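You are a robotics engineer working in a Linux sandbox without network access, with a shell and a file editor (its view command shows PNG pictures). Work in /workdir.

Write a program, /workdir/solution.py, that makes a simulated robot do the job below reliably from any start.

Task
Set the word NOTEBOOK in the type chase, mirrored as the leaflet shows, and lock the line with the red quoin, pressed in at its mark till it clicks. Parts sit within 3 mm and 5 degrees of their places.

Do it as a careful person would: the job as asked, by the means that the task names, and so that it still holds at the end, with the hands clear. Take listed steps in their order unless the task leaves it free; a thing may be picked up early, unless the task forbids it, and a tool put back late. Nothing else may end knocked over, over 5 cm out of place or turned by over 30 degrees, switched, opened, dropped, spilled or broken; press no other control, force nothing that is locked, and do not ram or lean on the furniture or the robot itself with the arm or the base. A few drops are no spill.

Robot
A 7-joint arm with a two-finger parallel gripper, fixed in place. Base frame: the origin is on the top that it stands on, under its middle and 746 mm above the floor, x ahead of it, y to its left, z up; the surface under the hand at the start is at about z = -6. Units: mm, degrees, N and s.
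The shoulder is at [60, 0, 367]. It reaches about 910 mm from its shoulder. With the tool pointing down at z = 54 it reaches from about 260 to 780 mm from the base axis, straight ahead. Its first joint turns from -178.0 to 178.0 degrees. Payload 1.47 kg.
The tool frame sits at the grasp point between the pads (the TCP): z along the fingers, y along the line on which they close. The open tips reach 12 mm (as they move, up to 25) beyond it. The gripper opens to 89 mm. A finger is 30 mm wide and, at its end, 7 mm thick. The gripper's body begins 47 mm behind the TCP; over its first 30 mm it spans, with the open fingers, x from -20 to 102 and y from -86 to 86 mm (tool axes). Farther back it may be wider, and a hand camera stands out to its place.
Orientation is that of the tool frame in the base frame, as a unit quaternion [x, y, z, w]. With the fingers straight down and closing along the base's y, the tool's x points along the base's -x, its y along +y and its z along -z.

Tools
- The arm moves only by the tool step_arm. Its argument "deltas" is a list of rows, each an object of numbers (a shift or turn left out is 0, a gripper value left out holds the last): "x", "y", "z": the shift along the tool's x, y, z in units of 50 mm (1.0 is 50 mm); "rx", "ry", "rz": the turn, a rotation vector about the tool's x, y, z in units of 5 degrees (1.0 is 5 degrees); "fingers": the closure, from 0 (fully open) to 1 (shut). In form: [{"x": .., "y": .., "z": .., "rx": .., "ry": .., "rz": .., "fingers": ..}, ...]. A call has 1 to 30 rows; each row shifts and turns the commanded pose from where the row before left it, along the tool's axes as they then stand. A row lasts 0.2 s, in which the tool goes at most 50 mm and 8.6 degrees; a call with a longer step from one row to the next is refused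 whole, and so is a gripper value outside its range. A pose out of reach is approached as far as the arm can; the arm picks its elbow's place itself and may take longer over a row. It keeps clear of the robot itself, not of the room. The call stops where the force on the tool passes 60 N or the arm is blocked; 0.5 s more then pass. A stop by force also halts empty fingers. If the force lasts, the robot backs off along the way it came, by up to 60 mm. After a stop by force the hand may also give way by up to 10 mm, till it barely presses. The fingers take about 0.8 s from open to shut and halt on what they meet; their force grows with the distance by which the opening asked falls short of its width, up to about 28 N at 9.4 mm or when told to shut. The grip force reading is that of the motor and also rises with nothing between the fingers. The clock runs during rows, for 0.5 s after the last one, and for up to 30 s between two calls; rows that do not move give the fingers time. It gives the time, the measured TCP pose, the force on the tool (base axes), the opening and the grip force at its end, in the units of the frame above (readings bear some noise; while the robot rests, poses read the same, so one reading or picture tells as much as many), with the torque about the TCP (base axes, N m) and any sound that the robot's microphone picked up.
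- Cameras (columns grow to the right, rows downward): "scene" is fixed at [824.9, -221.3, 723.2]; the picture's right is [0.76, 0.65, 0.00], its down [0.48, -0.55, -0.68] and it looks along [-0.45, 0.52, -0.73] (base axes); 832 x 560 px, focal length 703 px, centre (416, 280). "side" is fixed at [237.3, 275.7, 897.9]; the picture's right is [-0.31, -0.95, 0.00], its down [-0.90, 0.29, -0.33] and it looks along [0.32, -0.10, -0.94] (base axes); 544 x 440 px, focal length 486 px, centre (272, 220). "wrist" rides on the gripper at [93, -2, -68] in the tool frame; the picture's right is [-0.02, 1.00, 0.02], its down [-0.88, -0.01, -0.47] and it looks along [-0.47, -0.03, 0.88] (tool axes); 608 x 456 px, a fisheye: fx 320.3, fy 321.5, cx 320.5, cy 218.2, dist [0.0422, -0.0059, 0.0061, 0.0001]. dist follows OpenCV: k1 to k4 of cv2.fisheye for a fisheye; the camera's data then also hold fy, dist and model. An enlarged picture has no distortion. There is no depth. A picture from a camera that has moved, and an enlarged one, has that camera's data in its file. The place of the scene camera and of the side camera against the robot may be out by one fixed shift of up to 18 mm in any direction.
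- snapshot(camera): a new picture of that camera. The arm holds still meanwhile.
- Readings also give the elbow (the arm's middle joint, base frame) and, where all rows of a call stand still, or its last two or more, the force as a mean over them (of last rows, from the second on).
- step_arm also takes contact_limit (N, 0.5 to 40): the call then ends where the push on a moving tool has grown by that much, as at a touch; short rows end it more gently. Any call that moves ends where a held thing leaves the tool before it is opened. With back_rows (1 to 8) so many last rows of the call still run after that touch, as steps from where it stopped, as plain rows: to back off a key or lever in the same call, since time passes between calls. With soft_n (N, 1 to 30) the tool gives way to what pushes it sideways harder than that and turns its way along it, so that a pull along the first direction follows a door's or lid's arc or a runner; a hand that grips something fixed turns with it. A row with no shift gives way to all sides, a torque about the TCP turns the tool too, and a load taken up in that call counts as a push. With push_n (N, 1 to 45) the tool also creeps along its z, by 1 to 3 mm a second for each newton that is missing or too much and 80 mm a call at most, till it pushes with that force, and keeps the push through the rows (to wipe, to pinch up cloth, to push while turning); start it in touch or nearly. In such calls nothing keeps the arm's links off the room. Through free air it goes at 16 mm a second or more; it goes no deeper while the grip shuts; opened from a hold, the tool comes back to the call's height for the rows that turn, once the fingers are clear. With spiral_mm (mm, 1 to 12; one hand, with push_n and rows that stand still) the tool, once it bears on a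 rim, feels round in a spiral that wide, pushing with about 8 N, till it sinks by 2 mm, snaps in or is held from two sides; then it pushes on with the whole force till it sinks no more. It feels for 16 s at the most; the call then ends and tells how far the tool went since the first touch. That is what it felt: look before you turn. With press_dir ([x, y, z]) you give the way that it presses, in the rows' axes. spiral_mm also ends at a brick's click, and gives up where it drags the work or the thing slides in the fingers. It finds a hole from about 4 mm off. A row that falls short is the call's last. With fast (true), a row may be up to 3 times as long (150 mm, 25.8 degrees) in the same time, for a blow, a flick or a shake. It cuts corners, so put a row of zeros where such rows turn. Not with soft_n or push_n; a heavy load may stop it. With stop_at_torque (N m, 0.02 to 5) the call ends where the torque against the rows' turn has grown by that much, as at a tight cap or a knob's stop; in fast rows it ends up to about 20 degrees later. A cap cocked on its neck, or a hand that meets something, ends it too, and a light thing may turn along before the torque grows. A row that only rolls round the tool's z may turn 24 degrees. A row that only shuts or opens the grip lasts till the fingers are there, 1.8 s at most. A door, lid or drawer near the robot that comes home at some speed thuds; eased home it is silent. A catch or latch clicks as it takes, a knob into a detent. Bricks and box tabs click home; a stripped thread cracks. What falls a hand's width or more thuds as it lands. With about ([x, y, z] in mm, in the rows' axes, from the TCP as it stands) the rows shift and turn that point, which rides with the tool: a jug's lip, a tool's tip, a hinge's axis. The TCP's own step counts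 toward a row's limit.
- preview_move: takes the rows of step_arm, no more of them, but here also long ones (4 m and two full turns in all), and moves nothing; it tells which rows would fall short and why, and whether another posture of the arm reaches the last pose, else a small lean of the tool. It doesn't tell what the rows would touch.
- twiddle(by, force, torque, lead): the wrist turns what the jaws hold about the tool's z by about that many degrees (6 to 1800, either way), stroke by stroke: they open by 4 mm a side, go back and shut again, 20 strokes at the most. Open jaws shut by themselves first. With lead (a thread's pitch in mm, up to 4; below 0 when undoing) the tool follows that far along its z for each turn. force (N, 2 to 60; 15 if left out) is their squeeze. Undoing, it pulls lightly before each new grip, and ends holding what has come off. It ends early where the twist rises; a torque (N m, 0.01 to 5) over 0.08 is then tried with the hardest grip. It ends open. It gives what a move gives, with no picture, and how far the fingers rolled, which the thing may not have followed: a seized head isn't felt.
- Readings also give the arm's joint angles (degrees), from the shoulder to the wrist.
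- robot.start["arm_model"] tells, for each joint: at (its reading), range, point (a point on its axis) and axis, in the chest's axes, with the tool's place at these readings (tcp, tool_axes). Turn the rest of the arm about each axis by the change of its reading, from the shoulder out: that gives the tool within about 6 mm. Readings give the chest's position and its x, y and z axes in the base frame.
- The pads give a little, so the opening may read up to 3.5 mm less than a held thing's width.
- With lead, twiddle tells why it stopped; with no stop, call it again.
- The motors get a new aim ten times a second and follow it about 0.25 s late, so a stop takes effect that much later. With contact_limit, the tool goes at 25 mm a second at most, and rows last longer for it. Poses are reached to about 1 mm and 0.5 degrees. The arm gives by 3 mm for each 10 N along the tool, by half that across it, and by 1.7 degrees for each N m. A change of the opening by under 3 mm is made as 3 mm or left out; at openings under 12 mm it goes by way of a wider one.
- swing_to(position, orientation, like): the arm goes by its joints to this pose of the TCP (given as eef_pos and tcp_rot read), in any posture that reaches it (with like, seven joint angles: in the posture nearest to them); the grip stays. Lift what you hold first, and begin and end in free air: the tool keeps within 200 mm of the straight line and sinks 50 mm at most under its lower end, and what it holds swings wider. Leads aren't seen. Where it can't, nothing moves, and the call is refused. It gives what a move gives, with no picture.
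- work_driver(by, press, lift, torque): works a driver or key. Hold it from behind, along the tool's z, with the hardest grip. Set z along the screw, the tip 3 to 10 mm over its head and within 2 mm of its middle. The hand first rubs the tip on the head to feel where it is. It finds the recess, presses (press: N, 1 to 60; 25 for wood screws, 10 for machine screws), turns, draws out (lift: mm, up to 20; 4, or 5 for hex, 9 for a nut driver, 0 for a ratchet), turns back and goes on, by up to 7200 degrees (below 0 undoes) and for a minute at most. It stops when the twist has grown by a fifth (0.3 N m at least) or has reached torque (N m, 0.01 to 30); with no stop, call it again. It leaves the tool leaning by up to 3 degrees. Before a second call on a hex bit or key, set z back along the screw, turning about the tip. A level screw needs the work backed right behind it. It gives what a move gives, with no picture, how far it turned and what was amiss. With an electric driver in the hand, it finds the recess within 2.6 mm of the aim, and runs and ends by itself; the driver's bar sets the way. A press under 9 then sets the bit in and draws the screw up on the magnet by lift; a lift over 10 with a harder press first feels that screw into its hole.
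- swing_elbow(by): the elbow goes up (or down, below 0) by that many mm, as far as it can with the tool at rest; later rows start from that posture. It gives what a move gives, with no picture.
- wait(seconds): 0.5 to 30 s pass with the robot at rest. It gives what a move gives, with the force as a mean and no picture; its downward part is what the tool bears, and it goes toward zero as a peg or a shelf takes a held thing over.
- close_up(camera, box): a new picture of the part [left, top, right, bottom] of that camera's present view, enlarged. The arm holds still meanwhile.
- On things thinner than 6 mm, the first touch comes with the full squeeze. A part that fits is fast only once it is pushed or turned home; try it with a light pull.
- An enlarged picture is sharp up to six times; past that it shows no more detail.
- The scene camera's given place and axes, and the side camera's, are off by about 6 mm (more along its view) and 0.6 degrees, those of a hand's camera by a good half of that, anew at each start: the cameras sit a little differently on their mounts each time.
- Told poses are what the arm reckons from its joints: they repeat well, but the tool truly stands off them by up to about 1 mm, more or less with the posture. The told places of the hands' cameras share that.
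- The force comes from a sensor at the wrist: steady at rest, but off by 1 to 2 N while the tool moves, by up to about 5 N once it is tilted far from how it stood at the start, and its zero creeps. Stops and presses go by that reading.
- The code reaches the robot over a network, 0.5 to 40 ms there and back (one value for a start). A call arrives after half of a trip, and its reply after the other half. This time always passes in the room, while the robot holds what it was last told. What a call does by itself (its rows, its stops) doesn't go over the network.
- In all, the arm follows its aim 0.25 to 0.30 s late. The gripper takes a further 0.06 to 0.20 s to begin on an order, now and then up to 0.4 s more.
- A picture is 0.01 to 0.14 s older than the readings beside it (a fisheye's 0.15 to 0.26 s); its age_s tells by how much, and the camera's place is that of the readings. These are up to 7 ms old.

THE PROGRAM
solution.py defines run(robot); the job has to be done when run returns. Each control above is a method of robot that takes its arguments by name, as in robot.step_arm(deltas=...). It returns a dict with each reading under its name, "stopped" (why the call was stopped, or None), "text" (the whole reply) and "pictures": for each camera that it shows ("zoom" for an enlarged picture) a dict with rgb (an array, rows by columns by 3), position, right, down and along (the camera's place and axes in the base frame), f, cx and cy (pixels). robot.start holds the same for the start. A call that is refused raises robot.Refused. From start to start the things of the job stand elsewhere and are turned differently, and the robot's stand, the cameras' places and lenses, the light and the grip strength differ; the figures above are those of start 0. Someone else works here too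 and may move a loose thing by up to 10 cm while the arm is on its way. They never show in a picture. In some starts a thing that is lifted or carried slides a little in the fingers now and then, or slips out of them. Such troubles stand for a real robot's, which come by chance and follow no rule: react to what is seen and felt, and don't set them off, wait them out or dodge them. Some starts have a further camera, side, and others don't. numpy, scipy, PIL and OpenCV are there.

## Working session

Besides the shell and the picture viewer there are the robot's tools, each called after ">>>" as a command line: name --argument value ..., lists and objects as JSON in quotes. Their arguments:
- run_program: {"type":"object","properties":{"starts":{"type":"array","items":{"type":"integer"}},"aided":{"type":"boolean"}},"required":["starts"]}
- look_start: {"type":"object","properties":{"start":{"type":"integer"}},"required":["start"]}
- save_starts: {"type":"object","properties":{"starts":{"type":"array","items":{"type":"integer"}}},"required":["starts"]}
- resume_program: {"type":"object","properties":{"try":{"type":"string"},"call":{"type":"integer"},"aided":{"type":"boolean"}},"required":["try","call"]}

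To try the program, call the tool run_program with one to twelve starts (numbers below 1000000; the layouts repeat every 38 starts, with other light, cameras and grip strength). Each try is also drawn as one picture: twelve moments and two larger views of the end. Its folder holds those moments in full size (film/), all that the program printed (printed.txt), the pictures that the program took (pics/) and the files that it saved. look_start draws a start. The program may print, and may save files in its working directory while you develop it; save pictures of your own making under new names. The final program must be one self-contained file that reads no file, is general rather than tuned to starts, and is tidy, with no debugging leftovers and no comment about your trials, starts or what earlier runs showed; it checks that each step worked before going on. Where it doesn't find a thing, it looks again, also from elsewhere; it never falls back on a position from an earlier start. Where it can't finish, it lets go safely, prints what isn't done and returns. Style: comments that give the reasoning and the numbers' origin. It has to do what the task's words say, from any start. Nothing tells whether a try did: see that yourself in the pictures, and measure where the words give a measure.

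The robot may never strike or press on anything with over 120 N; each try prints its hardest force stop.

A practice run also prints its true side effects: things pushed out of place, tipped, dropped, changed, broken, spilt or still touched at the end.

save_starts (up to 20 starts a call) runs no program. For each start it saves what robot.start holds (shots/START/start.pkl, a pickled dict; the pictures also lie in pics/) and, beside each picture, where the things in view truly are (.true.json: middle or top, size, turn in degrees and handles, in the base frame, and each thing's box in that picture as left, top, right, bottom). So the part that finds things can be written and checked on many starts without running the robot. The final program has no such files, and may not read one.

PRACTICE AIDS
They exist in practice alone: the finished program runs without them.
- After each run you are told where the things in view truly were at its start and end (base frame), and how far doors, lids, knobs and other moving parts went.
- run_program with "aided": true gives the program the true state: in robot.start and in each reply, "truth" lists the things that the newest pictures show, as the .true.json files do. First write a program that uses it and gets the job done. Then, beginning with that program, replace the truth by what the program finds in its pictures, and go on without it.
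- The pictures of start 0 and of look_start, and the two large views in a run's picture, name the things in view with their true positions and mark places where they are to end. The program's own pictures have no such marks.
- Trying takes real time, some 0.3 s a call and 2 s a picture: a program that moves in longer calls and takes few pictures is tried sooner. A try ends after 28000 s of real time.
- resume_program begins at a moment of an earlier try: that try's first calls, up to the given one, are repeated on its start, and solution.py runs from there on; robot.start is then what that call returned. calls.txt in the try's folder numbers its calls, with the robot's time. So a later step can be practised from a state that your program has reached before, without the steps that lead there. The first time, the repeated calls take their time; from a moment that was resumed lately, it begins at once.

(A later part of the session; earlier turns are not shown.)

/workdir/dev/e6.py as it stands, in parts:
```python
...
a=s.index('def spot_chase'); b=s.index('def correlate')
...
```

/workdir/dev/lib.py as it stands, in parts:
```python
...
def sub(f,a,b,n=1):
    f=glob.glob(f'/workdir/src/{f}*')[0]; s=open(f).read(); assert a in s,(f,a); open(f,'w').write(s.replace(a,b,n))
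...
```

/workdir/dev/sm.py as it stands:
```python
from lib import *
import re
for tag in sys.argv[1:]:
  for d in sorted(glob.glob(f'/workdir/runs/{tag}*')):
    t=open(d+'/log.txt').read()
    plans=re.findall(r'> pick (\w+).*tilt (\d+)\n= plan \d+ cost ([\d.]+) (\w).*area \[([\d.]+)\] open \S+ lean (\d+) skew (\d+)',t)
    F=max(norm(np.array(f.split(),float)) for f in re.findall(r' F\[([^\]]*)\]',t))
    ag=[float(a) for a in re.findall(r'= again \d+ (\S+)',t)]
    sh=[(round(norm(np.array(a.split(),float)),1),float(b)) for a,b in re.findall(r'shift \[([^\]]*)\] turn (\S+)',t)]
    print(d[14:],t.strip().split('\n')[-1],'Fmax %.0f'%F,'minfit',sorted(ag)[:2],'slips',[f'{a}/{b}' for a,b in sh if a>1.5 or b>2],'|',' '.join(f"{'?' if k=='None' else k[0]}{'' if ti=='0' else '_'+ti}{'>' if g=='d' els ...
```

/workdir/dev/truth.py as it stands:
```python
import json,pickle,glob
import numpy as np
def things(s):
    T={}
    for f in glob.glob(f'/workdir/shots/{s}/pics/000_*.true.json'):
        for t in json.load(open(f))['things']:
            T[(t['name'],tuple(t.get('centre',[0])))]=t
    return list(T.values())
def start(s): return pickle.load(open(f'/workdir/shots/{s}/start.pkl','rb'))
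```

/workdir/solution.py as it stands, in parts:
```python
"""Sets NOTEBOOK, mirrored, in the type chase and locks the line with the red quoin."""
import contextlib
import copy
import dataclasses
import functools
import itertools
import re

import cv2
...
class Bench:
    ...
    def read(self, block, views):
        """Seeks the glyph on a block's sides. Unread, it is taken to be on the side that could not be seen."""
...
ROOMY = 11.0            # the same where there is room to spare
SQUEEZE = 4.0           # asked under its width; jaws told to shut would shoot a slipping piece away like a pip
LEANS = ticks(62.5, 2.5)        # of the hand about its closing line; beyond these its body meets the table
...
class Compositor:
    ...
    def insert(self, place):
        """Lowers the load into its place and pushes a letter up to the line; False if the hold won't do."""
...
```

```bash
cd /workdir/dev; for t in 031_start3023 027_start2034 023_start2028 023_start3003 023_start3009 023_start3002; do echo == $t; grep -B12 "TROUBLE in pick Trouble('the fingers did not" ../runs/$t/log.txt | grep "= plan\|= again\|step_" | tail -6 | sed -n '1p;3p;5,6p' | cut -c1-135; done; python sm.py 031 | sed 's/.*Fmax/Fmax/; s/slips//' | cut -c1-170
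```

```text
== 031_start3023
  #312 step_ t424 [350.4  54.8  57.1] F[ 0.   0.2 -0.2] o31.2 g0.2    
  #315 step_ t426 [350.5  54.1  44.4] F[ 0.1  0.1 -0.3] o31.2 g0.0    
  #317 step_ t429 [350.6  54.5   6.4] F[0.  0.1 0.2] o17.2 g0.0    
  #318 step_ t430 [350.6  54.5   6.3] F[0.  0.2 0.3] o31.2 g0.0    
== 027_start2034
  #212 step_ t288 [ 211.3 -140.2   55.8] F[ 0.4  0.1 -0.6] o31.2 g0.0    
  #215 step_ t290 [ 211.2 -141.4   44.4] F[ 0.4 -0.1 -0.7] o31.2 g0.0    
  #217 step_ t293 [ 211.  -141.5    6.4] F[ 0.3  0.  -0.9] o15.9 g0.2    
  #218 step_ t294 [ 211.  -141.5    6.4] F[ 0.2 -0.1 -0.7] o31.2 g0.1    
== 023_start2028
  #190 step_ t265 [103.   74.6  51.8] F[-0.1 -0.2 -0.1] o26.8 g0.2    
  #193 step_ t267 [102.3  75.5  39.3] F[-0.2 -0.8  0. ] o26.8 g0.1    
  #195 step_ t270 [101.8  75.2   1.9] F[-0.  -0.4 -0.1] o0.0 g22.3    
  #196 step_ t272 [101.8  75.2   1.9] F[-0.2 -0.5 -0.1] o26.8 g0.1    
== 023_start3003
  #409 step_ t519 [-218.   125.4   55.8] F[0.  0.  0.5] o31.9 g0.0    
  #412 step_ t520 [-217.4  125.7   43.4] F[ 0.3 -0.1  0.6] o31.9 g0.1    
  #414 step_ t524 [-217.7  125.7    5.3] F[0.4 0.3 0.3] o0.0 g21.5    
  #415 step_ t525 [-217.8  125.7    5.3] F[0.5 0.3 0.2] o31.9 g0.2    
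== 023_start3009
  #190 step_ t248 [ 190.8 -169.5   56.2] F[-0.  -0.4 -0.1] o30.8 g0.1    
  #193 step_ t249 [ 191.7 -169.5   44.8] F[ 0.1 -0.2 -0.1] o30.8 g0.1    
  #195 step_ t253 [ 191.  -169.7    6.5] F[-0.  -0.3 -0.1] o0.0 g16.1    
  #196 step_ t254 [ 191.  -169.8    6.4] F[ 0.2 -0.  -0.1] o30.8 g0.0    
== 023_start3002
  #384 step_ t472 [182.5 160.3  55.4] F[ 0.3 -0.5 -0.7] o32.9 g0.0    
  #387 step_ t474 [183.1 160.7  43. ] F[-0.1 -0.3 -0.2] o32.9 g0.1    
  #389 step_ t477 [182.3 160.6   5.1] F[ 0.  -0.4 -0.3] o0.0 g22.6    
  #390 step_ t478 [182.3 160.6   5.1] F[-0.1 -0.4 -0.5] o32.9 g0.1    
Fmax 10 minfit [0.84, 0.87]  ['0.1/2.7'] | N> O> T> E.30 E> B> O> O> K. K> q_90>45 [('6}', 'snap')] REF 0
Fmax 9 minfit [0.78, 0.84]  ['4.6/2.6', '0.4/4.8'] | N> O> T> E> E> B> O> O> ?_90.50 K_90.40 K> q_90.40 q> [('10}', 'snap')] REF 2
Fmax 32 minfit [0.82, 0.84]  ['0.7/2.4'] | N_90.40 N_1> O> T_90. T> E> ?_90. B> O> O.30 O> K> q_90>50 [('30}', 'snap')] REF 2
Fmax 11 minfit [0.83, 0.86]  [] | N> O> T> E> ?_90. B_90. B> O> O> K> q_90>45 [('10}', 'snap')] REF 0
Fmax 9 minfit [0.85, 0.87]  [] | N> O. O> T> E. E> B> O> O> K> q_90. q> [('6}', 'snap')] REF 4
Fmax 40 minfit [0.83, 0.87]  [] | N> O> T> E. E> B. B> O> O> K> q_90>65 [('38}', 'snap')] REF 0
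Fmax 21 minfit [0.83, 0.88]  [] | N> O> T> E> B. B> O> O. O> K> q_90. q> [('20}', 'snap')] REF 0
Fmax 18 minfit [0.84, 0.85]  [] | N> O> T> E. E> B> O> O> K> q_90>65 q> [('20}', 'snap')] REF 0
Fmax 11 minfit [0.84, 0.86]  [] | N> O> T> E.40 E> B> O_90. O> O> K_90. K_90. K> q_90>55 q> [('10}', 'snap')] REF 3
Fmax 19 minfit [0.84, 0.84]  [] | N_90.35 N> O> T> E> B> O> O> O> K. K> q_90.30 q> [('20}', 'snap')] REF 0
Fmax 11 minfit [0.84, 0.86]  ['1.7/0.9', '4.1/1.2'] | N> O> T> E. E> B> O> O> K. K> q_90.35 q> [('10}', 'snap')] REF 0
Fmax 10 minfit [0.87, 0.89]  ['2.9/0.9', '1.8/3.8'] | N> O> T. T> E> B> O> O> K> q_90>40 q_90>65 [('10}', 'snap')] REF 0
```

```bash
cd /workdir; python - <<'E'
import sys; sys.path.insert(0,'dev')
from lib import *
sub('00','''"""Sets NOTEBOOK, mirrored, in the type chase and locks the line with the red quoin."""
''','''"""Sets NOTEBOOK, mirrored, in the type chase and locks the line with the red quoin.

The wrist camera finds the chase, and a touch tells its height. Every piece on the bench is then
read from several sides. The letters go in one by one, by way of the table where they have to be
stood up or gripped anew, and the quoin is pressed till it clicks. Each step is checked by sight or
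touch; after a mishap the bench is looked over again. Units: mm, degrees, N.
"""
''')
sub('70','''# asked under its width; jaws told to shut would shoot a slipping piece away like a pip''','''# asked under its width: a firm grip, without driving on behind a piece that slips''')
E
cat src/*.py > solution.py; python - <<'E'
import ast,re,collections
s=open('/workdir/solution.py').read(); t=ast.parse(s)
names=set()
for n in ast.walk(t):
    if isinstance(n,(ast.FunctionDef,ast.ClassDef)): names.add(n.name)
    elif isinstance(n,ast.Name) and isinstance(n.ctx,ast.Store): names.add(n.id)
    elif isinstance(n,ast.alias): names.add(n.asname or n.name)
    elif isinstance(n,ast.Attribute) and isinstance(n.ctx,ast.Store): names.add(n.attr)
c=collections.Counter(re.findall(r'\w+',s))
print([n for n in names if c[n]<2])
for f in ast.walk(t):
    if isinstance(f,ast.FunctionDef):
        st={n.id for n in ast.walk(f) if isinstance(n,ast.Name) and isinstance(n.ctx,ast.Store)}|{a.arg for a in f.args.args}
        ld={n.id for n in ast.walk(f) if isinstance(n,ast.Name) and isinstance(n.ctx,ast.Load)}
        if st-ld-{'_','self'}: print(f.name,st-ld-{'_'})
print(re.findall(r'.*(?:truth|open\(|pickle|trial|earlier|start \d).*',s))
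E
wc solution.py; awk 'length>120' solution.py; tail -c 200 solution.py | cat -A | tail -3; cp solution.py dev/final1.py
```

```text
['__matmul__', 'at_height', '__getitem__', '__call__']
[]
  1982  12919 101009 solution.py
sitor.line()):] + ['pressing the quoin home'] * (not compositor.locked)$
        print(f'Gave up: {trouble}. Not done: {", ".join(left) or "putting a spare letter back"}.')$
        compositor.retire()$
```

>>> run_program --starts '[5002,5003,5004,5005,5006,5007,5008,5009,5010,5011,5012,5013]'

```text
start 5002: the program ran to its end; ended at 525 s after 403 calls; force stops 0; side effects: none; picture: runs/032_start5002/film.png
truly, at the start (base frame, mm): letter n type middle [612.0, -130.0, 10.0], turned -153.0 degrees; letter o type middle [668.0, -214.0, 20.0], turned 31.0 degrees; letter t type middle [648.0, -425.0, 10.0], turned -78.0 degrees; letter e type middle [307.0, 74.0, 20.0], turned -46.0 degrees; letter b type middle [366.0, 66.0, 20.0], turned -47.0 degrees; letter o type middle [756.0, -222.0, 10.0], turned 89.0 degrees; letter o type middle [418.0, -288.0, 10.0], turned 78.0 degrees; letter k type middle [268.0, -160.0, 10.0], turned 87.0 degrees; locking quoin middle [509.0, -42.0, 7.0], turned 56.0 degrees; letter p type middle [615.0, -291.0, 20.0], turned -47.0 degrees; letter l type middle [350.0, -11.0, 20.0], turned -51.0 degrees; letter d type middle [399.0, 31.0, 21.0], turned -47.0 degrees; letter a type middle [334.0, 102.0, 20.0], turned -42.0 degrees
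truly, at the end (base frame, mm): letter n type middle [515.0, -182.0, 32.0], turned 133.0 degrees; letter o type middle [460.0, -124.0, 32.0], turned -47.0 degrees; letter t type middle [491.0, -157.0, 32.0], turned -47.0 degrees; letter e type middle [481.0, -147.0, 32.0], turned -47.0 degrees; letter b type middle [471.0, -136.0, 32.0], turned -47.0 degrees; letter o type middle [447.0, -111.0, 32.0], turned -47.0 degrees; letter o type middle [503.0, -169.0, 32.0], turned 133.0 degrees; letter k type middle [435.0, -98.0, 32.0], turned -47.0 degrees; locking quoin middle [423.0, -85.0, 38.0], turned 134.0 degrees; letter d type middle [399.0, 31.0, 21.0], turned -47.0 degrees; letter l type middle [350.0, -11.0, 20.0], turned -51.0 degrees; leaflet middle [626.0, 80.0, 128.0], turned -38.0 degrees; letter p type middle [615.0, -291.0, 20.0], turned -47.0 degrees; letter a type middle [334.0, 102.0, 20.0], turned -42.0 degrees
NOTEBOOK is set and the quoin has clicked home.

start 5003: the program ran to its end; ended at 529 s after 413 calls; force stops 0; side effects: none; picture: runs/032_start5003/film.png
truly, at the start (base frame, mm): letter n type middle [490.0, 437.0, 9.0], turned 112.0 degrees; letter o type middle [572.0, 376.0, 19.0], turned 4.0 degrees; letter t type middle [548.0, 228.0, 9.0], turned 33.0 degrees; letter e type middle [260.0, 103.0, 9.0], turned -56.0 degrees; letter b type middle [128.0, 367.0, 19.0], turned 102.0 degrees; letter o type middle [643.0, 406.0, 19.0], turned 45.0 degrees; letter o type middle [374.0, 344.0, 19.0], turned -60.0 degrees; letter k type middle [162.0, 308.0, 19.0], turned 1.0 degrees; locking quoin middle [295.0, 426.0, 6.0], turned -15.0 degrees; letter d type middle [191.0, 347.0, 19.0], turned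 4.0 degrees; leaflet middle [371.0, 580.0, 134.0], turned 0.0 degrees; letter l type middle [196.0, 283.0, 19.0], turned 4.0 degrees; letter a type middle [95.0, 339.0, 20.0], turned 4.0 degrees; letter p type middle [576.0, 312.0, 19.0], turned 4.0 degrees
truly, at the end (base frame, mm): letter n type middle [431.0, 303.0, 32.0], turned -176.0 degrees; letter o type middle [348.0, 296.0, 32.0], turned 4.0 degrees; letter t type middle [396.0, 300.0, 32.0], turned 4.0 degrees; letter e type middle [381.0, 299.0, 32.0], turned 4.0 degrees; letter b type middle [366.0, 298.0, 32.0], turned 4.0 degrees; letter o type middle [329.0, 295.0, 32.0], turned 4.0 degrees; letter o type middle [413.0, 301.0, 32.0], turned 4.0 degrees; letter k type middle [311.0, 294.0, 32.0], turned 4.0 degrees; locking quoin middle [293.0, 293.0, 38.0], turned -175.0 degrees; letter l type middle [196.0, 283.0, 19.0], turned 4.0 degrees; letter p type middle [576.0, 312.0, 19.0], turned 4.0 degrees; letter d type middle [191.0, 347.0, 19.0], turned 4.0 degrees; letter a type middle [95.0, 339.0, 20.0], turned 4.0 degrees; leaflet middle [371.0, 580.0, 134.0], turned 0.0 degrees
NOTEBOOK is set and the quoin has clicked home.

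start 5004: the program ran to its end; ended at 773 s after 587 calls; force stops 0; side effects: none; picture: runs/032_start5004/film.png
truly, at the start (base frame, mm): letter n type middle [594.0, 265.0, 4.0], turned -83.0 degrees; letter o type middle [649.0, 325.0, 6.0], turned -173.0 degrees; letter t type middle [797.0, 194.0, 3.0], turned 100.0 degrees; letter e type middle [219.0, 159.0, 17.0], turned 4.0 degrees; letter b type middle [265.0, 288.0, 7.0], turned 172.0 degrees; letter o type middle [662.0, 412.0, 7.0], turned 88.0 degrees; letter o type middle [629.0, 215.0, 17.0], turned -52.0 degrees; letter k type middle [276.0, 102.0, 4.0], turned 104.0 degrees; locking quoin middle [526.0, 277.0, 3.0], turned -16.0 degrees; letter l type middle [315.0, 166.0, 17.0], turned 4.0 degrees
truly, at the end (base frame, mm): letter n type middle [551.0, 185.0, 30.0], turned 4.0 degrees; letter o type middle [467.0, 179.0, 29.0], turned -176.0 degrees; letter t type middle [516.0, 182.0, 29.0], turned 4.0 degrees; letter e type middle [501.0, 182.0, 29.0], turned 4.0 degrees; letter b type middle [485.0, 181.0, 29.0], turned 4.0 degrees; letter o type middle [448.0, 178.0, 29.0], turned 4.0 degrees; letter o type middle [533.0, 184.0, 29.0], turned 4.0 degrees; letter k type middle [430.0, 176.0, 29.0], turned 4.0 degrees; locking quoin middle [411.0, 175.0, 36.0], turned -176.0 degrees; letter l type middle [315.0, 166.0, 17.0], turned 4.0 degrees; letter d type middle [310.0, 230.0, 17.0], turned 4.0 degrees; letter a type middle [214.0, 223.0, 17.0], turned 4.0 degrees; leaflet middle [412.0, 458.0, 121.0], turned 2.0 degrees; letter p type middle [693.0, 193.0, 16.0], turned 4.0 degrees
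Looking again: a block slipped out of the fingers.
NOTEBOOK is set and the quoin has clicked home.

start 5005: the program ran to its end; ended at 543 s after 410 calls; force stops 0; side effects: none; picture: runs/032_start5005/film.png
truly, at the start (base frame, mm): letter n type middle [555.0, 374.0, 6.0], turned 13.0 degrees; letter o type middle [538.0, 330.0, 6.0], turned 11.0 degrees; letter t type middle [720.0, 246.0, 16.0], turned 1.0 degrees; letter e type middle [207.0, 269.0, 16.0], turned -15.0 degrees; letter b type middle [235.0, 307.0, 16.0], turned -4.0 degrees; letter o type middle [612.0, 374.0, 6.0], turned -24.0 degrees; letter o type middle [485.0, 300.0, 6.0], turned -2.0 degrees; letter k type middle [324.0, 77.0, 6.0], turned -8.0 degrees; locking quoin middle [485.0, 340.0, 3.0], turned -33.0 degrees; letter l type middle [279.0, 240.0, 17.0], turned -4.0 degrees; letter d type middle [284.0, 303.0, 17.0], turned -4.0 degrees; letter p type middle [661.0, 214.0, 17.0], turned -4.0 degrees; letter a type middle [188.0, 310.0, 16.0], turned -4.0 degrees
truly, at the end (base frame, mm): letter n type middle [510.0, 226.0, 27.0], turned -4.0 degrees; letter o type middle [493.0, 227.0, 27.0], turned -4.0 degrees; letter t type middle [478.0, 228.0, 27.0], turned -4.0 degrees; letter e type middle [464.0, 229.0, 27.0], turned -4.0 degrees; letter b type middle [450.0, 230.0, 27.0], turned -4.0 degrees; letter o type middle [416.0, 232.0, 27.0], turned -4.0 degrees; letter o type middle [433.0, 231.0, 27.0], turned -4.0 degrees; letter k type middle [399.0, 234.0, 27.0], turned -4.0 degrees; locking quoin middle [382.0, 235.0, 33.0], turned 175.0 degrees; letter l type middle [279.0, 240.0, 17.0], turned -4.0 degrees; letter d type middle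 [284.0, 303.0, 17.0], turned -4.0 degrees; letter a type middle [188.0, 310.0, 16.0], turned -4.0 degrees; letter p type middle [661.0, 214.0, 17.0], turned -4.0 degrees; leaflet middle [512.0, 516.0, 121.0], turned -4.0 degrees
NOTEBOOK is set and the quoin has clicked home.

start 5006: the program ran to its end; ended at 592 s after 461 calls; force stops 0; side effects: none; picture: runs/032_start5006/film.png
truly, at the start (base frame, mm): letter n type middle [531.0, 307.0, 11.0], turned -179.0 degrees; letter o type middle [620.0, 331.0, 19.0], turned 1.0 degrees; letter t type middle [668.0, 268.0, 19.0], turned 1.0 degrees; letter e type middle [180.0, 351.0, 19.0], turned 94.0 degrees; letter b type middle [142.0, 261.0, 19.0], turned -1.0 degrees; letter o type middle [668.0, 332.0, 19.0], turned 1.0 degrees; letter o type middle [464.0, 187.0, 7.0], turned 79.0 degrees; letter k type middle [275.0, 157.0, 9.0], turned -43.0 degrees; locking quoin middle [257.0, 423.0, 5.0], turned -163.0 degrees; letter p type middle [620.0, 267.0, 19.0], turned 1.0 degrees
truly, at the end (base frame, mm): letter n type middle [475.0, 267.0, 32.0], turned -179.0 degrees; letter o type middle [391.0, 266.0, 32.0], turned 1.0 degrees; letter t type middle [440.0, 267.0, 32.0], turned 1.0 degrees; letter e type middle [425.0, 267.0, 32.0], turned 1.0 degrees; letter b type middle [409.0, 266.0, 32.0], turned 1.0 degrees; letter o type middle [372.0, 266.0, 32.0], turned 1.0 degrees; letter o type middle [457.0, 267.0, 32.0], turned -179.0 degrees; letter k type middle [353.0, 266.0, 32.0], turned 1.0 degrees; locking quoin middle [335.0, 266.0, 38.0], turned 180.0 degrees; letter l type middle [238.0, 262.0, 20.0], turned 1.0 degrees; letter d type middle [238.0,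 326.0, 18.0], turned 1.0 degrees; letter p type middle [620.0, 267.0, 19.0], turned 1.0 degrees; letter a type middle [142.0, 325.0, 19.0], turned 1.0 degrees; leaflet middle [384.0, 552.0, 124.0], turned -2.0 degrees
NOTEBOOK is set and the quoin has clicked home.

start 5007: the program ran to its end; ended at 674 s after 516 calls; force stops 0; side effects: none; picture: runs/032_start5007/film.png
truly, at the start (base frame, mm): letter n type middle [477.0, 301.0, 6.0], turned 32.0 degrees; letter o type middle [652.0, 290.0, 6.0], turned 162.0 degrees; letter t type middle [702.0, 97.0, 5.0], turned -5.0 degrees; letter e type middle [213.0, 202.0, 16.0], turned -4.0 degrees; letter b type middle [231.0, 349.0, 6.0], turned -74.0 degrees; letter o type middle [743.0, 199.0, 16.0], turned 73.0 degrees; letter o type middle [644.0, 107.0, 4.0], turned 163.0 degrees; letter k type middle [226.0, 116.0, 6.0], turned 170.0 degrees; locking quoin middle [406.0, 279.0, 3.0], turned -139.0 degrees; leaflet middle [433.0, 469.0, 123.0], turned -1.0 degrees; letter d type middle [313.0, 259.0, 16.0], turned -4.0 degrees; letter l type middle [309.0, 195.0, 16.0], turned -4.0 degrees; letter a type middle [218.0, 265.0, 15.0], turned -4.0 degrees; letter p type middle [690.0, 169.0, 15.0], turned -4.0 degrees
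truly, at the end (base frame, mm): letter n type middle [544.0, 181.0, 28.0], turned -4.0 degrees; letter o type middle [526.0, 182.0, 28.0], turned 176.0 degrees; letter t type middle [509.0, 183.0, 28.0], turned -4.0 degrees; letter e type middle [495.0, 184.0, 28.0], turned -4.0 degrees; letter b type middle [480.0, 185.0, 28.0], turned -4.0 degrees; letter o type middle [443.0, 187.0, 28.0], turned -4.0 degrees; letter o type middle [462.0, 186.0, 28.0], turned -4.0 degrees; letter k type middle [425.0, 189.0, 28.0], turned -4.0 degrees; locking quoin middle [407.0, 190.0, 35.0], turned -4.0 degrees; letter d type middle [313.0, 259.0, 16.0], turned -4.0 degrees; letter l type middle [309.0, 195.0, 16.0], turned -4.0 degrees; leaflet middle [433.0, 469.0, 123.0], turned -1.0 degrees; letter p type middle [690.0, 169.0, 15.0], turned -4.0 degrees; letter a type middle [218.0, 265.0, 15.0], turned -4.0 degrees
Looking again: O is not where it was.
NOTEBOOK is set and the quoin has clicked home.

start 5008: the program ran to its end; ended at 754 s after 628 calls; force stops 0; side effects: none; picture: runs/032_start5008/film.png
truly, at the start (base frame, mm): letter n type middle [525.0, 181.0, 2.0], turned 76.0 degrees; letter o type middle [615.0, 258.0, 15.0], turned -116.0 degrees; letter t type middle [729.0, 118.0, 5.0], turned -47.0 degrees; letter e type middle [166.0, 215.0, 15.0], turned -7.0 degrees; letter b type middle [211.0, 323.0, 4.0], turned -167.0 degrees; letter o type middle [753.0, 206.0, 5.0], turned -67.0 degrees; letter o type middle [551.0, 58.0, 5.0], turned -11.0 degrees; letter k type middle [261.0, 84.0, 5.0], turned 23.0 degrees; locking quoin middle [431.0, 279.0, 2.0], turned 136.0 degrees; leaflet middle [333.0, 452.0,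 126.0], turned -1.0 degrees; letter a type middle [146.0, 260.0, 15.0], turned -4.0 degrees; letter d type middle [242.0, 254.0, 15.0], turned -4.0 degrees; letter l type middle [238.0, 190.0, 16.0], turned -4.0 degrees
truly, at the end (base frame, mm): letter n type middle [525.0, 181.0, 2.0], turned 76.0 degrees; letter o type middle [615.0, 258.0, 15.0], turned -116.0 degrees; letter t type middle [729.0, 118.0, 5.0], turned -47.0 degrees; letter e type middle [166.0, 215.0, 15.0], turned -7.0 degrees; letter b type middle [211.0, 323.0, 4.0], turned -167.0 degrees; letter o type middle [753.0, 206.0, 5.0], turned -67.0 degrees; letter o type middle [551.0, 58.0, 5.0], turned -11.0 degrees; letter k type middle [261.0, 84.0, 5.0], turned 23.0 degrees; locking quoin middle [431.0, 279.0, 2.0], turned 136.0 degrees; letter p type middle [622.0, 165.0, 16.0], turned 0.0 degrees; letter l type middle [238.0, 190.0, 16.0], turned -4.0 degrees; letter d type middle [242.0, 254.0, 15.0], turned -4.0 degrees; leaflet middle [333.0, 452.0, 126.0], turned -1.0 degrees; stamping foil roll middle [806.0, 404.0, 52.0], turned -32.0 degrees; letter a type middle [146.0, 260.0, 15.0], turned -4.0 degrees
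Looking again: N is not where it was.
Looking again: N is not where it was.
Looking again: N is not where it was.
Looking again: N is not where it was.
Looking again: N is not where it was.
Looking again: N is not where it was.
Looking again: N is not where it was.
Looking again: N is not where it was.
Looking again: N is not where it was.
Gave up: N is not where it was. Not done: N, O, T, E, B, O, O, K, quoin, pressing the quoin home.

start 5009: the program ran to its end; ended at 618 s after 467 calls; force stops 0; side effects: none; picture: runs/032_start5009/film.png
truly, at the start (base frame, mm): letter n type middle [548.0, 255.0, 6.0], turned -37.0 degrees; letter o type middle [720.0, 187.0, 16.0], turned -3.0 degrees; letter t type middle [716.0, -26.0, 6.0], turned -51.0 degrees; letter e type middle [239.0, 150.0, 16.0], turned -3.0 degrees; letter b type middle [335.0, 302.0, 6.0], turned -84.0 degrees; letter o type middle [779.0, 252.0, 5.0], turned 166.0 degrees; letter o type middle [690.0, 51.0, 6.0], turned 87.0 degrees; letter k type middle [273.0, 174.0, 16.0], turned 15.0 degrees; locking quoin middle [438.0, 227.0, 3.0], turned -165.0 degrees; letter d type middle [339.0, 208.0, 17.0], turned -3.0 degrees; letter l type middle [335.0, 144.0, 17.0], turned -3.0 degrees; letter a type middle [243.0, 214.0, 17.0], turned -3.0 degrees; leaflet middle [612.0, 402.0, 126.0], turned 2.0 degrees; letter p type middle [716.0, 123.0, 17.0], turned -3.0 degrees
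truly, at the end (base frame, mm): letter n type middle [568.0, 134.0, 27.0], turned -3.0 degrees; letter o type middle [489.0, 138.0, 27.0], turned -3.0 degrees; letter t type middle [534.0, 135.0, 27.0], turned -3.0 degrees; letter e type middle [520.0, 136.0, 27.0], turned -3.0 degrees; letter b type middle [505.0, 137.0, 27.0], turned -3.0 degrees; letter o type middle [471.0, 139.0, 27.0], turned -3.0 degrees; letter o type middle [551.0, 135.0, 27.0], turned 177.0 degrees; letter k type middle [453.0, 140.0, 27.0], turned -3.0 degrees; locking quoin middle [435.0, 141.0, 34.0], turned 177.0 degrees; letter l type middle [335.0, 144.0, 17.0], turned -3.0 degrees; letter d type middle [339.0, 208.0, 17.0], turned -3.0 degrees; letter a type middle [243.0, 214.0, 17.0], turned -3.0 degrees; letter p type middle [716.0, 123.0, 17.0], turned -3.0 degrees; leaflet middle [612.0, 402.0, 126.0], turned 2.0 degrees
Looking again: quoin does not sit in its place.
NOTEBOOK is set and the quoin has clicked home.

start 5010: the program ran to its end; ended at 897 s after 678 calls; force stops 0; side effects: none; picture: runs/032_start5010/film.png
truly, at the start (base frame, mm): letter n type middle [508.0, 396.0, 10.0], turned 20.0 degrees; letter o type middle [669.0, 356.0, 20.0], turned 2.0 degrees; letter t type middle [742.0, 322.0, 20.0], turned -130.0 degrees; letter e type middle [194.0, 272.0, 20.0], turned 2.0 degrees; letter b type middle [258.0, 400.0, 10.0], turned -142.0 degrees; letter o type middle [770.0, 413.0, 10.0], turned -2.0 degrees; letter o type middle [580.0, 260.0, 13.0], turned -90.0 degrees; letter k type middle [267.0, 210.0, 7.0], turned -101.0 degrees; locking quoin middle [435.0, 380.0, 6.0], turned 23.0 degrees; letter p type middle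 [672.0, 292.0, 20.0], turned 2.0 degrees; letter l type middle [290.0, 276.0, 20.0], turned 2.0 degrees
truly, at the end (base frame, mm): letter n type middle [522.0, 288.0, 31.0], turned 2.0 degrees; letter o type middle [444.0, 285.0, 31.0], turned 2.0 degrees; letter t type middle [489.0, 287.0, 31.0], turned 2.0 degrees; letter e type middle [475.0, 285.0, 31.0], turned 2.0 degrees; letter b type middle [461.0, 285.0, 31.0], turned 2.0 degrees; letter o type middle [426.0, 284.0, 31.0], turned 2.0 degrees; letter o type middle [505.0, 287.0, 31.0], turned -178.0 degrees; letter k type middle [408.0, 283.0, 31.0], turned 2.0 degrees; locking quoin middle [391.0, 282.0, 37.0], turned -177.0 degrees; letter l type middle [290.0, 276.0, 20.0], turned 2.0 degrees; letter d type middle [287.0, 340.0, 19.0], turned 2.0 degrees; letter a type middle [192.0, 336.0, 20.0], turned 2.0 degrees; letter p type middle [672.0, 292.0, 20.0], turned 2.0 degrees; leaflet middle [535.0, 571.0, 135.0], turned 5.0 degrees
Looking again: B slipped out of the fingers.
Looking again: K slipped out of the fingers.
Looking again: quoin slipped out of the fingers.
NOTEBOOK is set and the quoin has clicked home.

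start 5011: the program ran to its end; ended at 844 s after 665 calls; force stops 0; side effects: none; picture: runs/032_start5011/film.png
truly, at the start (base frame, mm): letter n type middle [447.0, 338.0, 2.0], turned -11.0 degrees; letter o type middle [597.0, 353.0, 0.0], turned -121.0 degrees; letter t type middle [770.0, 319.0, 2.0], turned -143.0 degrees; letter e type middle [200.0, 275.0, 12.0], turned -5.0 degrees; letter b type middle [199.0, 343.0, -1.0], turned -110.0 degrees; letter o type middle [645.0, 427.0, 2.0], turned 92.0 degrees; letter o type middle [530.0, 216.0, 13.0], turned -48.0 degrees; letter k type middle [227.0, 150.0, 1.0], turned 153.0 degrees; locking quoin middle [372.0, 311.0, -1.0], turned -161.0 degrees; letter l type middle [252.0, 214.0, 12.0], turned -2.0 degrees; letter d type middle [250.0, 278.0, 11.0], turned 3.0 degrees; letter a type middle [155.0, 273.0, 13.0], turned 3.0 degrees; letter p type middle [635.0, 230.0, 12.0], turned 3.0 degrees; leaflet middle [346.0, 490.0, 117.0], turned -1.0 degrees
truly, at the end (base frame, mm): letter n type middle [490.0, 226.0, 25.0], turned 3.0 degrees; letter o type middle [406.0, 222.0, 25.0], turned -177.0 degrees; letter t type middle [454.0, 225.0, 25.0], turned 3.0 degrees; letter e type middle [439.0, 224.0, 25.0], turned 3.0 degrees; letter b type middle [424.0, 223.0, 25.0], turned 3.0 degrees; letter o type middle [387.0, 221.0, 25.0], turned 3.0 degrees; letter o type middle [471.0, 226.0, 25.0], turned -177.0 degrees; letter k type middle [368.0, 220.0, 25.0], turned 3.0 degrees; locking quoin middle [350.0, 220.0, 31.0], turned -177.0 degrees; letter d type middle [250.0, 278.0, 11.0], turned 3.0 degrees; letter l type middle [252.0, 214.0, 12.0], turned -2.0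 degrees; leaflet middle [346.0, 490.0, 117.0], turned -1.0 degrees; letter p type middle [635.0, 230.0, 12.0], turned 3.0 degrees; letter a type middle [155.0, 273.0, 13.0], turned 3.0 degrees
Looking again: N is not where it was.
Looking again: E slipped out of the fingers.
Looking again: O slipped out of the fingers.
NOTEBOOK is set and the quoin has clicked home.

start 5012: the program ran to its end; ended at 623 s after 465 calls; force stops 0; side effects: none; picture: runs/032_start5012/film.png
truly, at the start (base frame, mm): letter n type middle [599.0, 445.0, 2.0], turned 121.0 degrees; letter o type middle [613.0, 421.0, 0.0], turned 176.0 degrees; letter t type middle [251.0, 319.0, 12.0], turned 97.0 degrees; letter e type middle [207.0, 280.0, 12.0], turned 3.0 degrees; letter b type middle [347.0, 450.0, 2.0], turned -140.0 degrees; letter o type middle [707.0, 397.0, 12.0], turned 134.0 degrees; letter o type middle [593.0, 294.0, 8.0], turned -124.0 degrees; letter k type middle [733.0, 269.0, 12.0], turned 151.0 degrees; locking quoin middle [557.0, 378.0, -1.0], turned -115.0 degrees; leaflet middle [422.0, 582.0, 113.0], turned 0.0 degrees; letter d type middle [300.0, 348.0, 12.0], turned 3.0 degrees; letter l type middle [305.0, 284.0, 11.0], turned -1.0 degrees; letter a type middle [204.0, 344.0, 12.0], turned 3.0 degrees
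truly, at the end (base frame, mm): letter n type middle [538.0, 297.0, 25.0], turned -177.0 degrees; letter o type middle [456.0, 293.0, 25.0], turned -177.0 degrees; letter t type middle [503.0, 295.0, 25.0], turned 3.0 degrees; letter e type middle [488.0, 295.0, 25.0], turned 3.0 degrees; letter b type middle [473.0, 294.0, 25.0], turned 3.0 degrees; letter o type middle [437.0, 292.0, 25.0], turned 3.0 degrees; letter o type middle [520.0, 296.0, 25.0], turned -177.0 degrees; letter k type middle [418.0, 291.0, 25.0], turned 3.0 degrees; locking quoin middle [400.0, 291.0, 31.0], turned -177.0 degrees; letter l type middle [305.0, 284.0, 11.0], turned -1.0 degrees; letter d type middle [300.0, 348.0, 12.0], turned 3.0 degrees; letter a type middle [204.0, 344.0, 12.0], turned 3.0 degrees; leaflet middle [422.0, 582.0, 113.0], turned 0.0 degrees; letter p type middle [686.0, 301.0, 12.0], turned 5.0 degrees
NOTEBOOK is set and the quoin has clicked home.

start 5013: the program ran to its end; ended at 721 s after 533 calls; force stops 0; side effects: none; picture: runs/032_start5013/film.png
truly, at the start (base frame, mm): letter n type middle [550.0, 209.0, 17.0], turned 63.0 degrees; letter o type middle [591.0, 219.0, 17.0], turned 11.0 degrees; letter t type middle [731.0, 111.0, 7.0], turned 156.0 degrees; letter e type middle [145.0, 179.0, 17.0], turned 2.0 degrees; letter b type middle [159.0, 285.0, 6.0], turned -158.0 degrees; letter o type middle [657.0, 212.0, 17.0], turned 22.0 degrees; letter o type middle [506.0, 45.0, 7.0], turned 176.0 degrees; letter k type middle [189.0, 194.0, 17.0], turned 0.0 degrees; locking quoin middle [440.0, 301.0, 4.0], turned 144.0 degrees; letter l type middle [236.0, 159.0, 19.0], turned 3.0 degrees; letter d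 type middle [232.0, 223.0, 19.0], turned 3.0 degrees; letter p type middle [619.0, 182.0, 18.0], turned -13.0 degrees; letter a type middle [136.0, 217.0, 18.0], turned 3.0 degrees; leaflet middle [363.0, 440.0, 125.0], turned 2.0 degrees
truly, at the end (base frame, mm): letter n type middle [466.0, 174.0, 27.0], turned -177.0 degrees; letter o type middle [390.0, 170.0, 27.0], turned 3.0 degrees; letter t type middle [433.0, 173.0, 27.0], turned 3.0 degrees; letter e type middle [420.0, 172.0, 27.0], turned 3.0 degrees; letter b type middle [406.0, 171.0, 27.0], turned 3.0 degrees; letter o type middle [373.0, 169.0, 27.0], turned 3.0 degrees; letter o type middle [449.0, 174.0, 27.0], turned -177.0 degrees; letter k type middle [356.0, 168.0, 27.0], turned 3.0 degrees; locking quoin middle [339.0, 167.0, 33.0], turned 3.0 degrees; letter d type middle [232.0, 223.0, 19.0], turned 3.0 degrees; letter l type middle [236.0, 159.0, 19.0], turned 3.0 degrees; leaflet middle [363.0, 440.0, 125.0], turned 2.0 degrees; letter a type middle [136.0, 217.0, 18.0], turned 3.0 degrees; letter p type middle [619.0, 182.0, 18.0], turned -13.0 degrees
Looking again: N slipped out of the fingers.
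NOTEBOOK is set and the quoin has clicked home.
```

```bash
cd /workdir && ls && cmp solution.py dev/final1.py && wc -l src/*.py && cat build.sh && cat dev/debug.py | head -120
```

```text
build.sh
dev
pics
runs
shots
solution.py
src
start0
    20 src/00_head.py
   111 src/10_geom.py
   131 src/20_view.py
   138 src/30_chase.py
   369 src/40_pieces.py
   119 src/45_survey.py
   345 src/50_arm.py
   259 src/60_bench.py
   160 src/70_grasp.py
   330 src/80_job.py
  1982 total
cd /workdir && cat src/*.py dev/debug.py > solution.py && python -c "import solution" && rm -rf __pycache__

# ---- development wrapper
import pickle,time,traceback,os
_run=run
def run(robot):
    global find_again,best_fit,plan_grasps
    np.set_printoptions(precision=1,suppress=True,linewidth=200)
    log=open('log.txt','w'); N=[0]; PICS={}; EV=[]; t0=time.time(); S={}
    def L(*a): print(*a,file=log,flush=True)
    def loc(p):
        b=S.get('c') and S['c'].bench
        return b.chase.local(p) if b and b.chase else np.array(p)
    def pcs(p): return p and f"{p.kind} at {loc(p.pose.p)} yaw {(p.pose.yaw-S['c'].bench.chase.yaw+180)%360-180:.1f} tilt {np.degrees(np.arccos(np.clip(p.pose.R[2,2],-1,1))):.0f}"
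    def tr(p):
        T=[t for t in S.get('truth') or [] if 'centre' in t]
        if not T or not p: return ''
        t=min(T,key=lambda t:norm(p.bulk.pose.p-t['centre']))
        return f"TRUE {t['name'].split()[1]} err {loc(p.bulk.pose.p)-loc(t['centre'])} tilt {t.get('tilt')}"
    def pk(p): return p and (p.kind,p.pose.p,p.pose.R,p.scale,p.half)
    class W:
        def __getattr__(s,n):
            f=getattr(robot,n)
            if n in ('start','Refused'): return f
            def g(**k):
                N[0]+=1
                try: r=f(**k)
                except robot.Refused as e: L(f'  #{N[0]}',n,'REFUSED',e,k.get('like') and (np.round(k['like']),loc(k['position']))); raise
                if n=='close_up':
                    p=dict(r['pictures']['zoom']); p['rgb']=cv2.imencode('.jpg',p['rgb'],[1,96,cv2.IMWRITE_JPEG_SAMPLING_FACTOR,cv2.IMWRITE_JPEG_SAMPLING_FACTOR_444])[1]; PICS[N[0]]=p; S['pic']=N[0]; L(f'  #{N[0]} pic'); S['truth']=p['truth']=r.get('truth')
                elif n=='preview_move':
                    if 'fall short' in r['text']: L(f'  #{N[0]}',r['text'][:300])
                else:
                    o={a:b for a,b in k.items() if a not in('deltas','like','orientation','position','seconds')}
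                    snd=[l for l in r['text'].split('\n') if any(w in l.lower() for w in ('sound','click','thud','heard','microph'))]
                    L(f"  #{N[0]} {n[:5]} t{r['time_s']:.0f} {loc(r['eef_pos'])} F{loc(r['wrist_force'])-loc([0,0,0])} o{r['opening']} g{r['grip_force']}",o or '',r['stopped'] or '',snd or '',np.round(r['joint angles']) if n=='swing_to' else '')
                return r
            return g
    def wrap(cls,name,post=None):
        f=getattr(cls,name)
        def g(s,*a,**k):
            L('>',name,*[pcs(x) if isinstance(x,Piece) else loc(x.p) if isinstance(x,Pose) else loc(x) if isinstance(x,np.ndarray) else x for x in a if not isinstance(x,(list,View))])
            try: r=f(s,*a,**k)
            except Trouble as e: L('! TROUBLE in',name,repr(e)); raise
            if post: L('<',name,post(s,r))
            return r
        setattr(cls,name,g)
    i0=Compositor.__init__
    def init(s,r): i0(s,r); S['c']=s
    Compositor.__init__=init
    for n in ('pick','put_down','insert','press_quoin','let_go','proofread','check_spares'): wrap(Compositor,n)
    m0=Compositor.measure_load
    def ml(s):
        a=s.arm.load.pose; r=m0(s); b=s.arm.load.pose; L('= load',b.p,'shift',b.p-a.p,'turn',round(a.angle_to(b),1)); return r
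    Compositor.measure_load=ml
    wrap(Bench,'inspect',lambda s,r:pcs(r)); wrap(Bench,'survey',lambda s,r:([p.kind for p in s.pieces],[(loc(b.pose.p),b.half) for b in s.strangers+s.trays],s.foot and (loc(s.foot[0].p),s.foot[1])))
    wrap(Bench,'find_chase',lambda s,r:(s.chase.p,round(s.chase.yaw,2),round(s.scale,4),s.arm.mount))
    fa,bf,pg=find_again,best_fit,plan_grasps
    def best_fit(g,v,**k):
        r=bf(g,v,**k)
        if not k: L('= fit',len(g),len(v),round(r[0],2),pcs(r[1]),tr(r[1]))
        return r
    def find_again(p,v,tool=None):
        fr,a,b=(tool.R@turn('x',90),14,36) if tool else (np.eye(3),8,21)
        r=fa(p,v,tool); L('= again',S['pic'],round(r[0],2),pcs(r[1]),'d',r[1] and loc(r[1].pose.p)-loc(p.pose.p),tr(r[1]))
        EV.append((S['pic'],pk(p),pk(r[1]),r[0],fr,a,b,[(x.pose.p,x.pose.R,x.half) for x in v.screens])); return r
    def plan_grasps(b,p,goals,sk):
        t=time.process_time(); r=pg(b,p,goals,sk)
        for g in r[:1]:
            h=g.hold.inverse(); L('= plan',len(r),'cost',round(g.cost,2),'direct' if g.goal else 'table','piece in tool',h.p,'area',Holds(p,g.hold.p[None],g.hold.R[None]).area,'open',round(g.opening,1),'lean',round(np.degrees(np.arccos(min(1,-(g.square.R@g.hold.R)[2,2])))),'skew',round(norm(sk)),'cpu',round(time.process_time()-t,1))
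        return r
    try: _run(W())
    finally:
        b=S['c'].bench
        if b.chase: pickle.dump(dict(pics=PICS,ev=EV,chase=(b.chase.p,b.chase.R),scale=b.scale,mount=b.arm.mount,pieces=[pk(p) for p in b.pieces],trays=[(x.pose.p,x.pose.R,x.half) for x in b.trays],foot=b.foot and (b.foot[0].p,b.foot[0].R,b.foot[1])),open('data.pkl','wb'))
        L('real',round(time.time()-t0),'cpu',round(time.process_time()))
```

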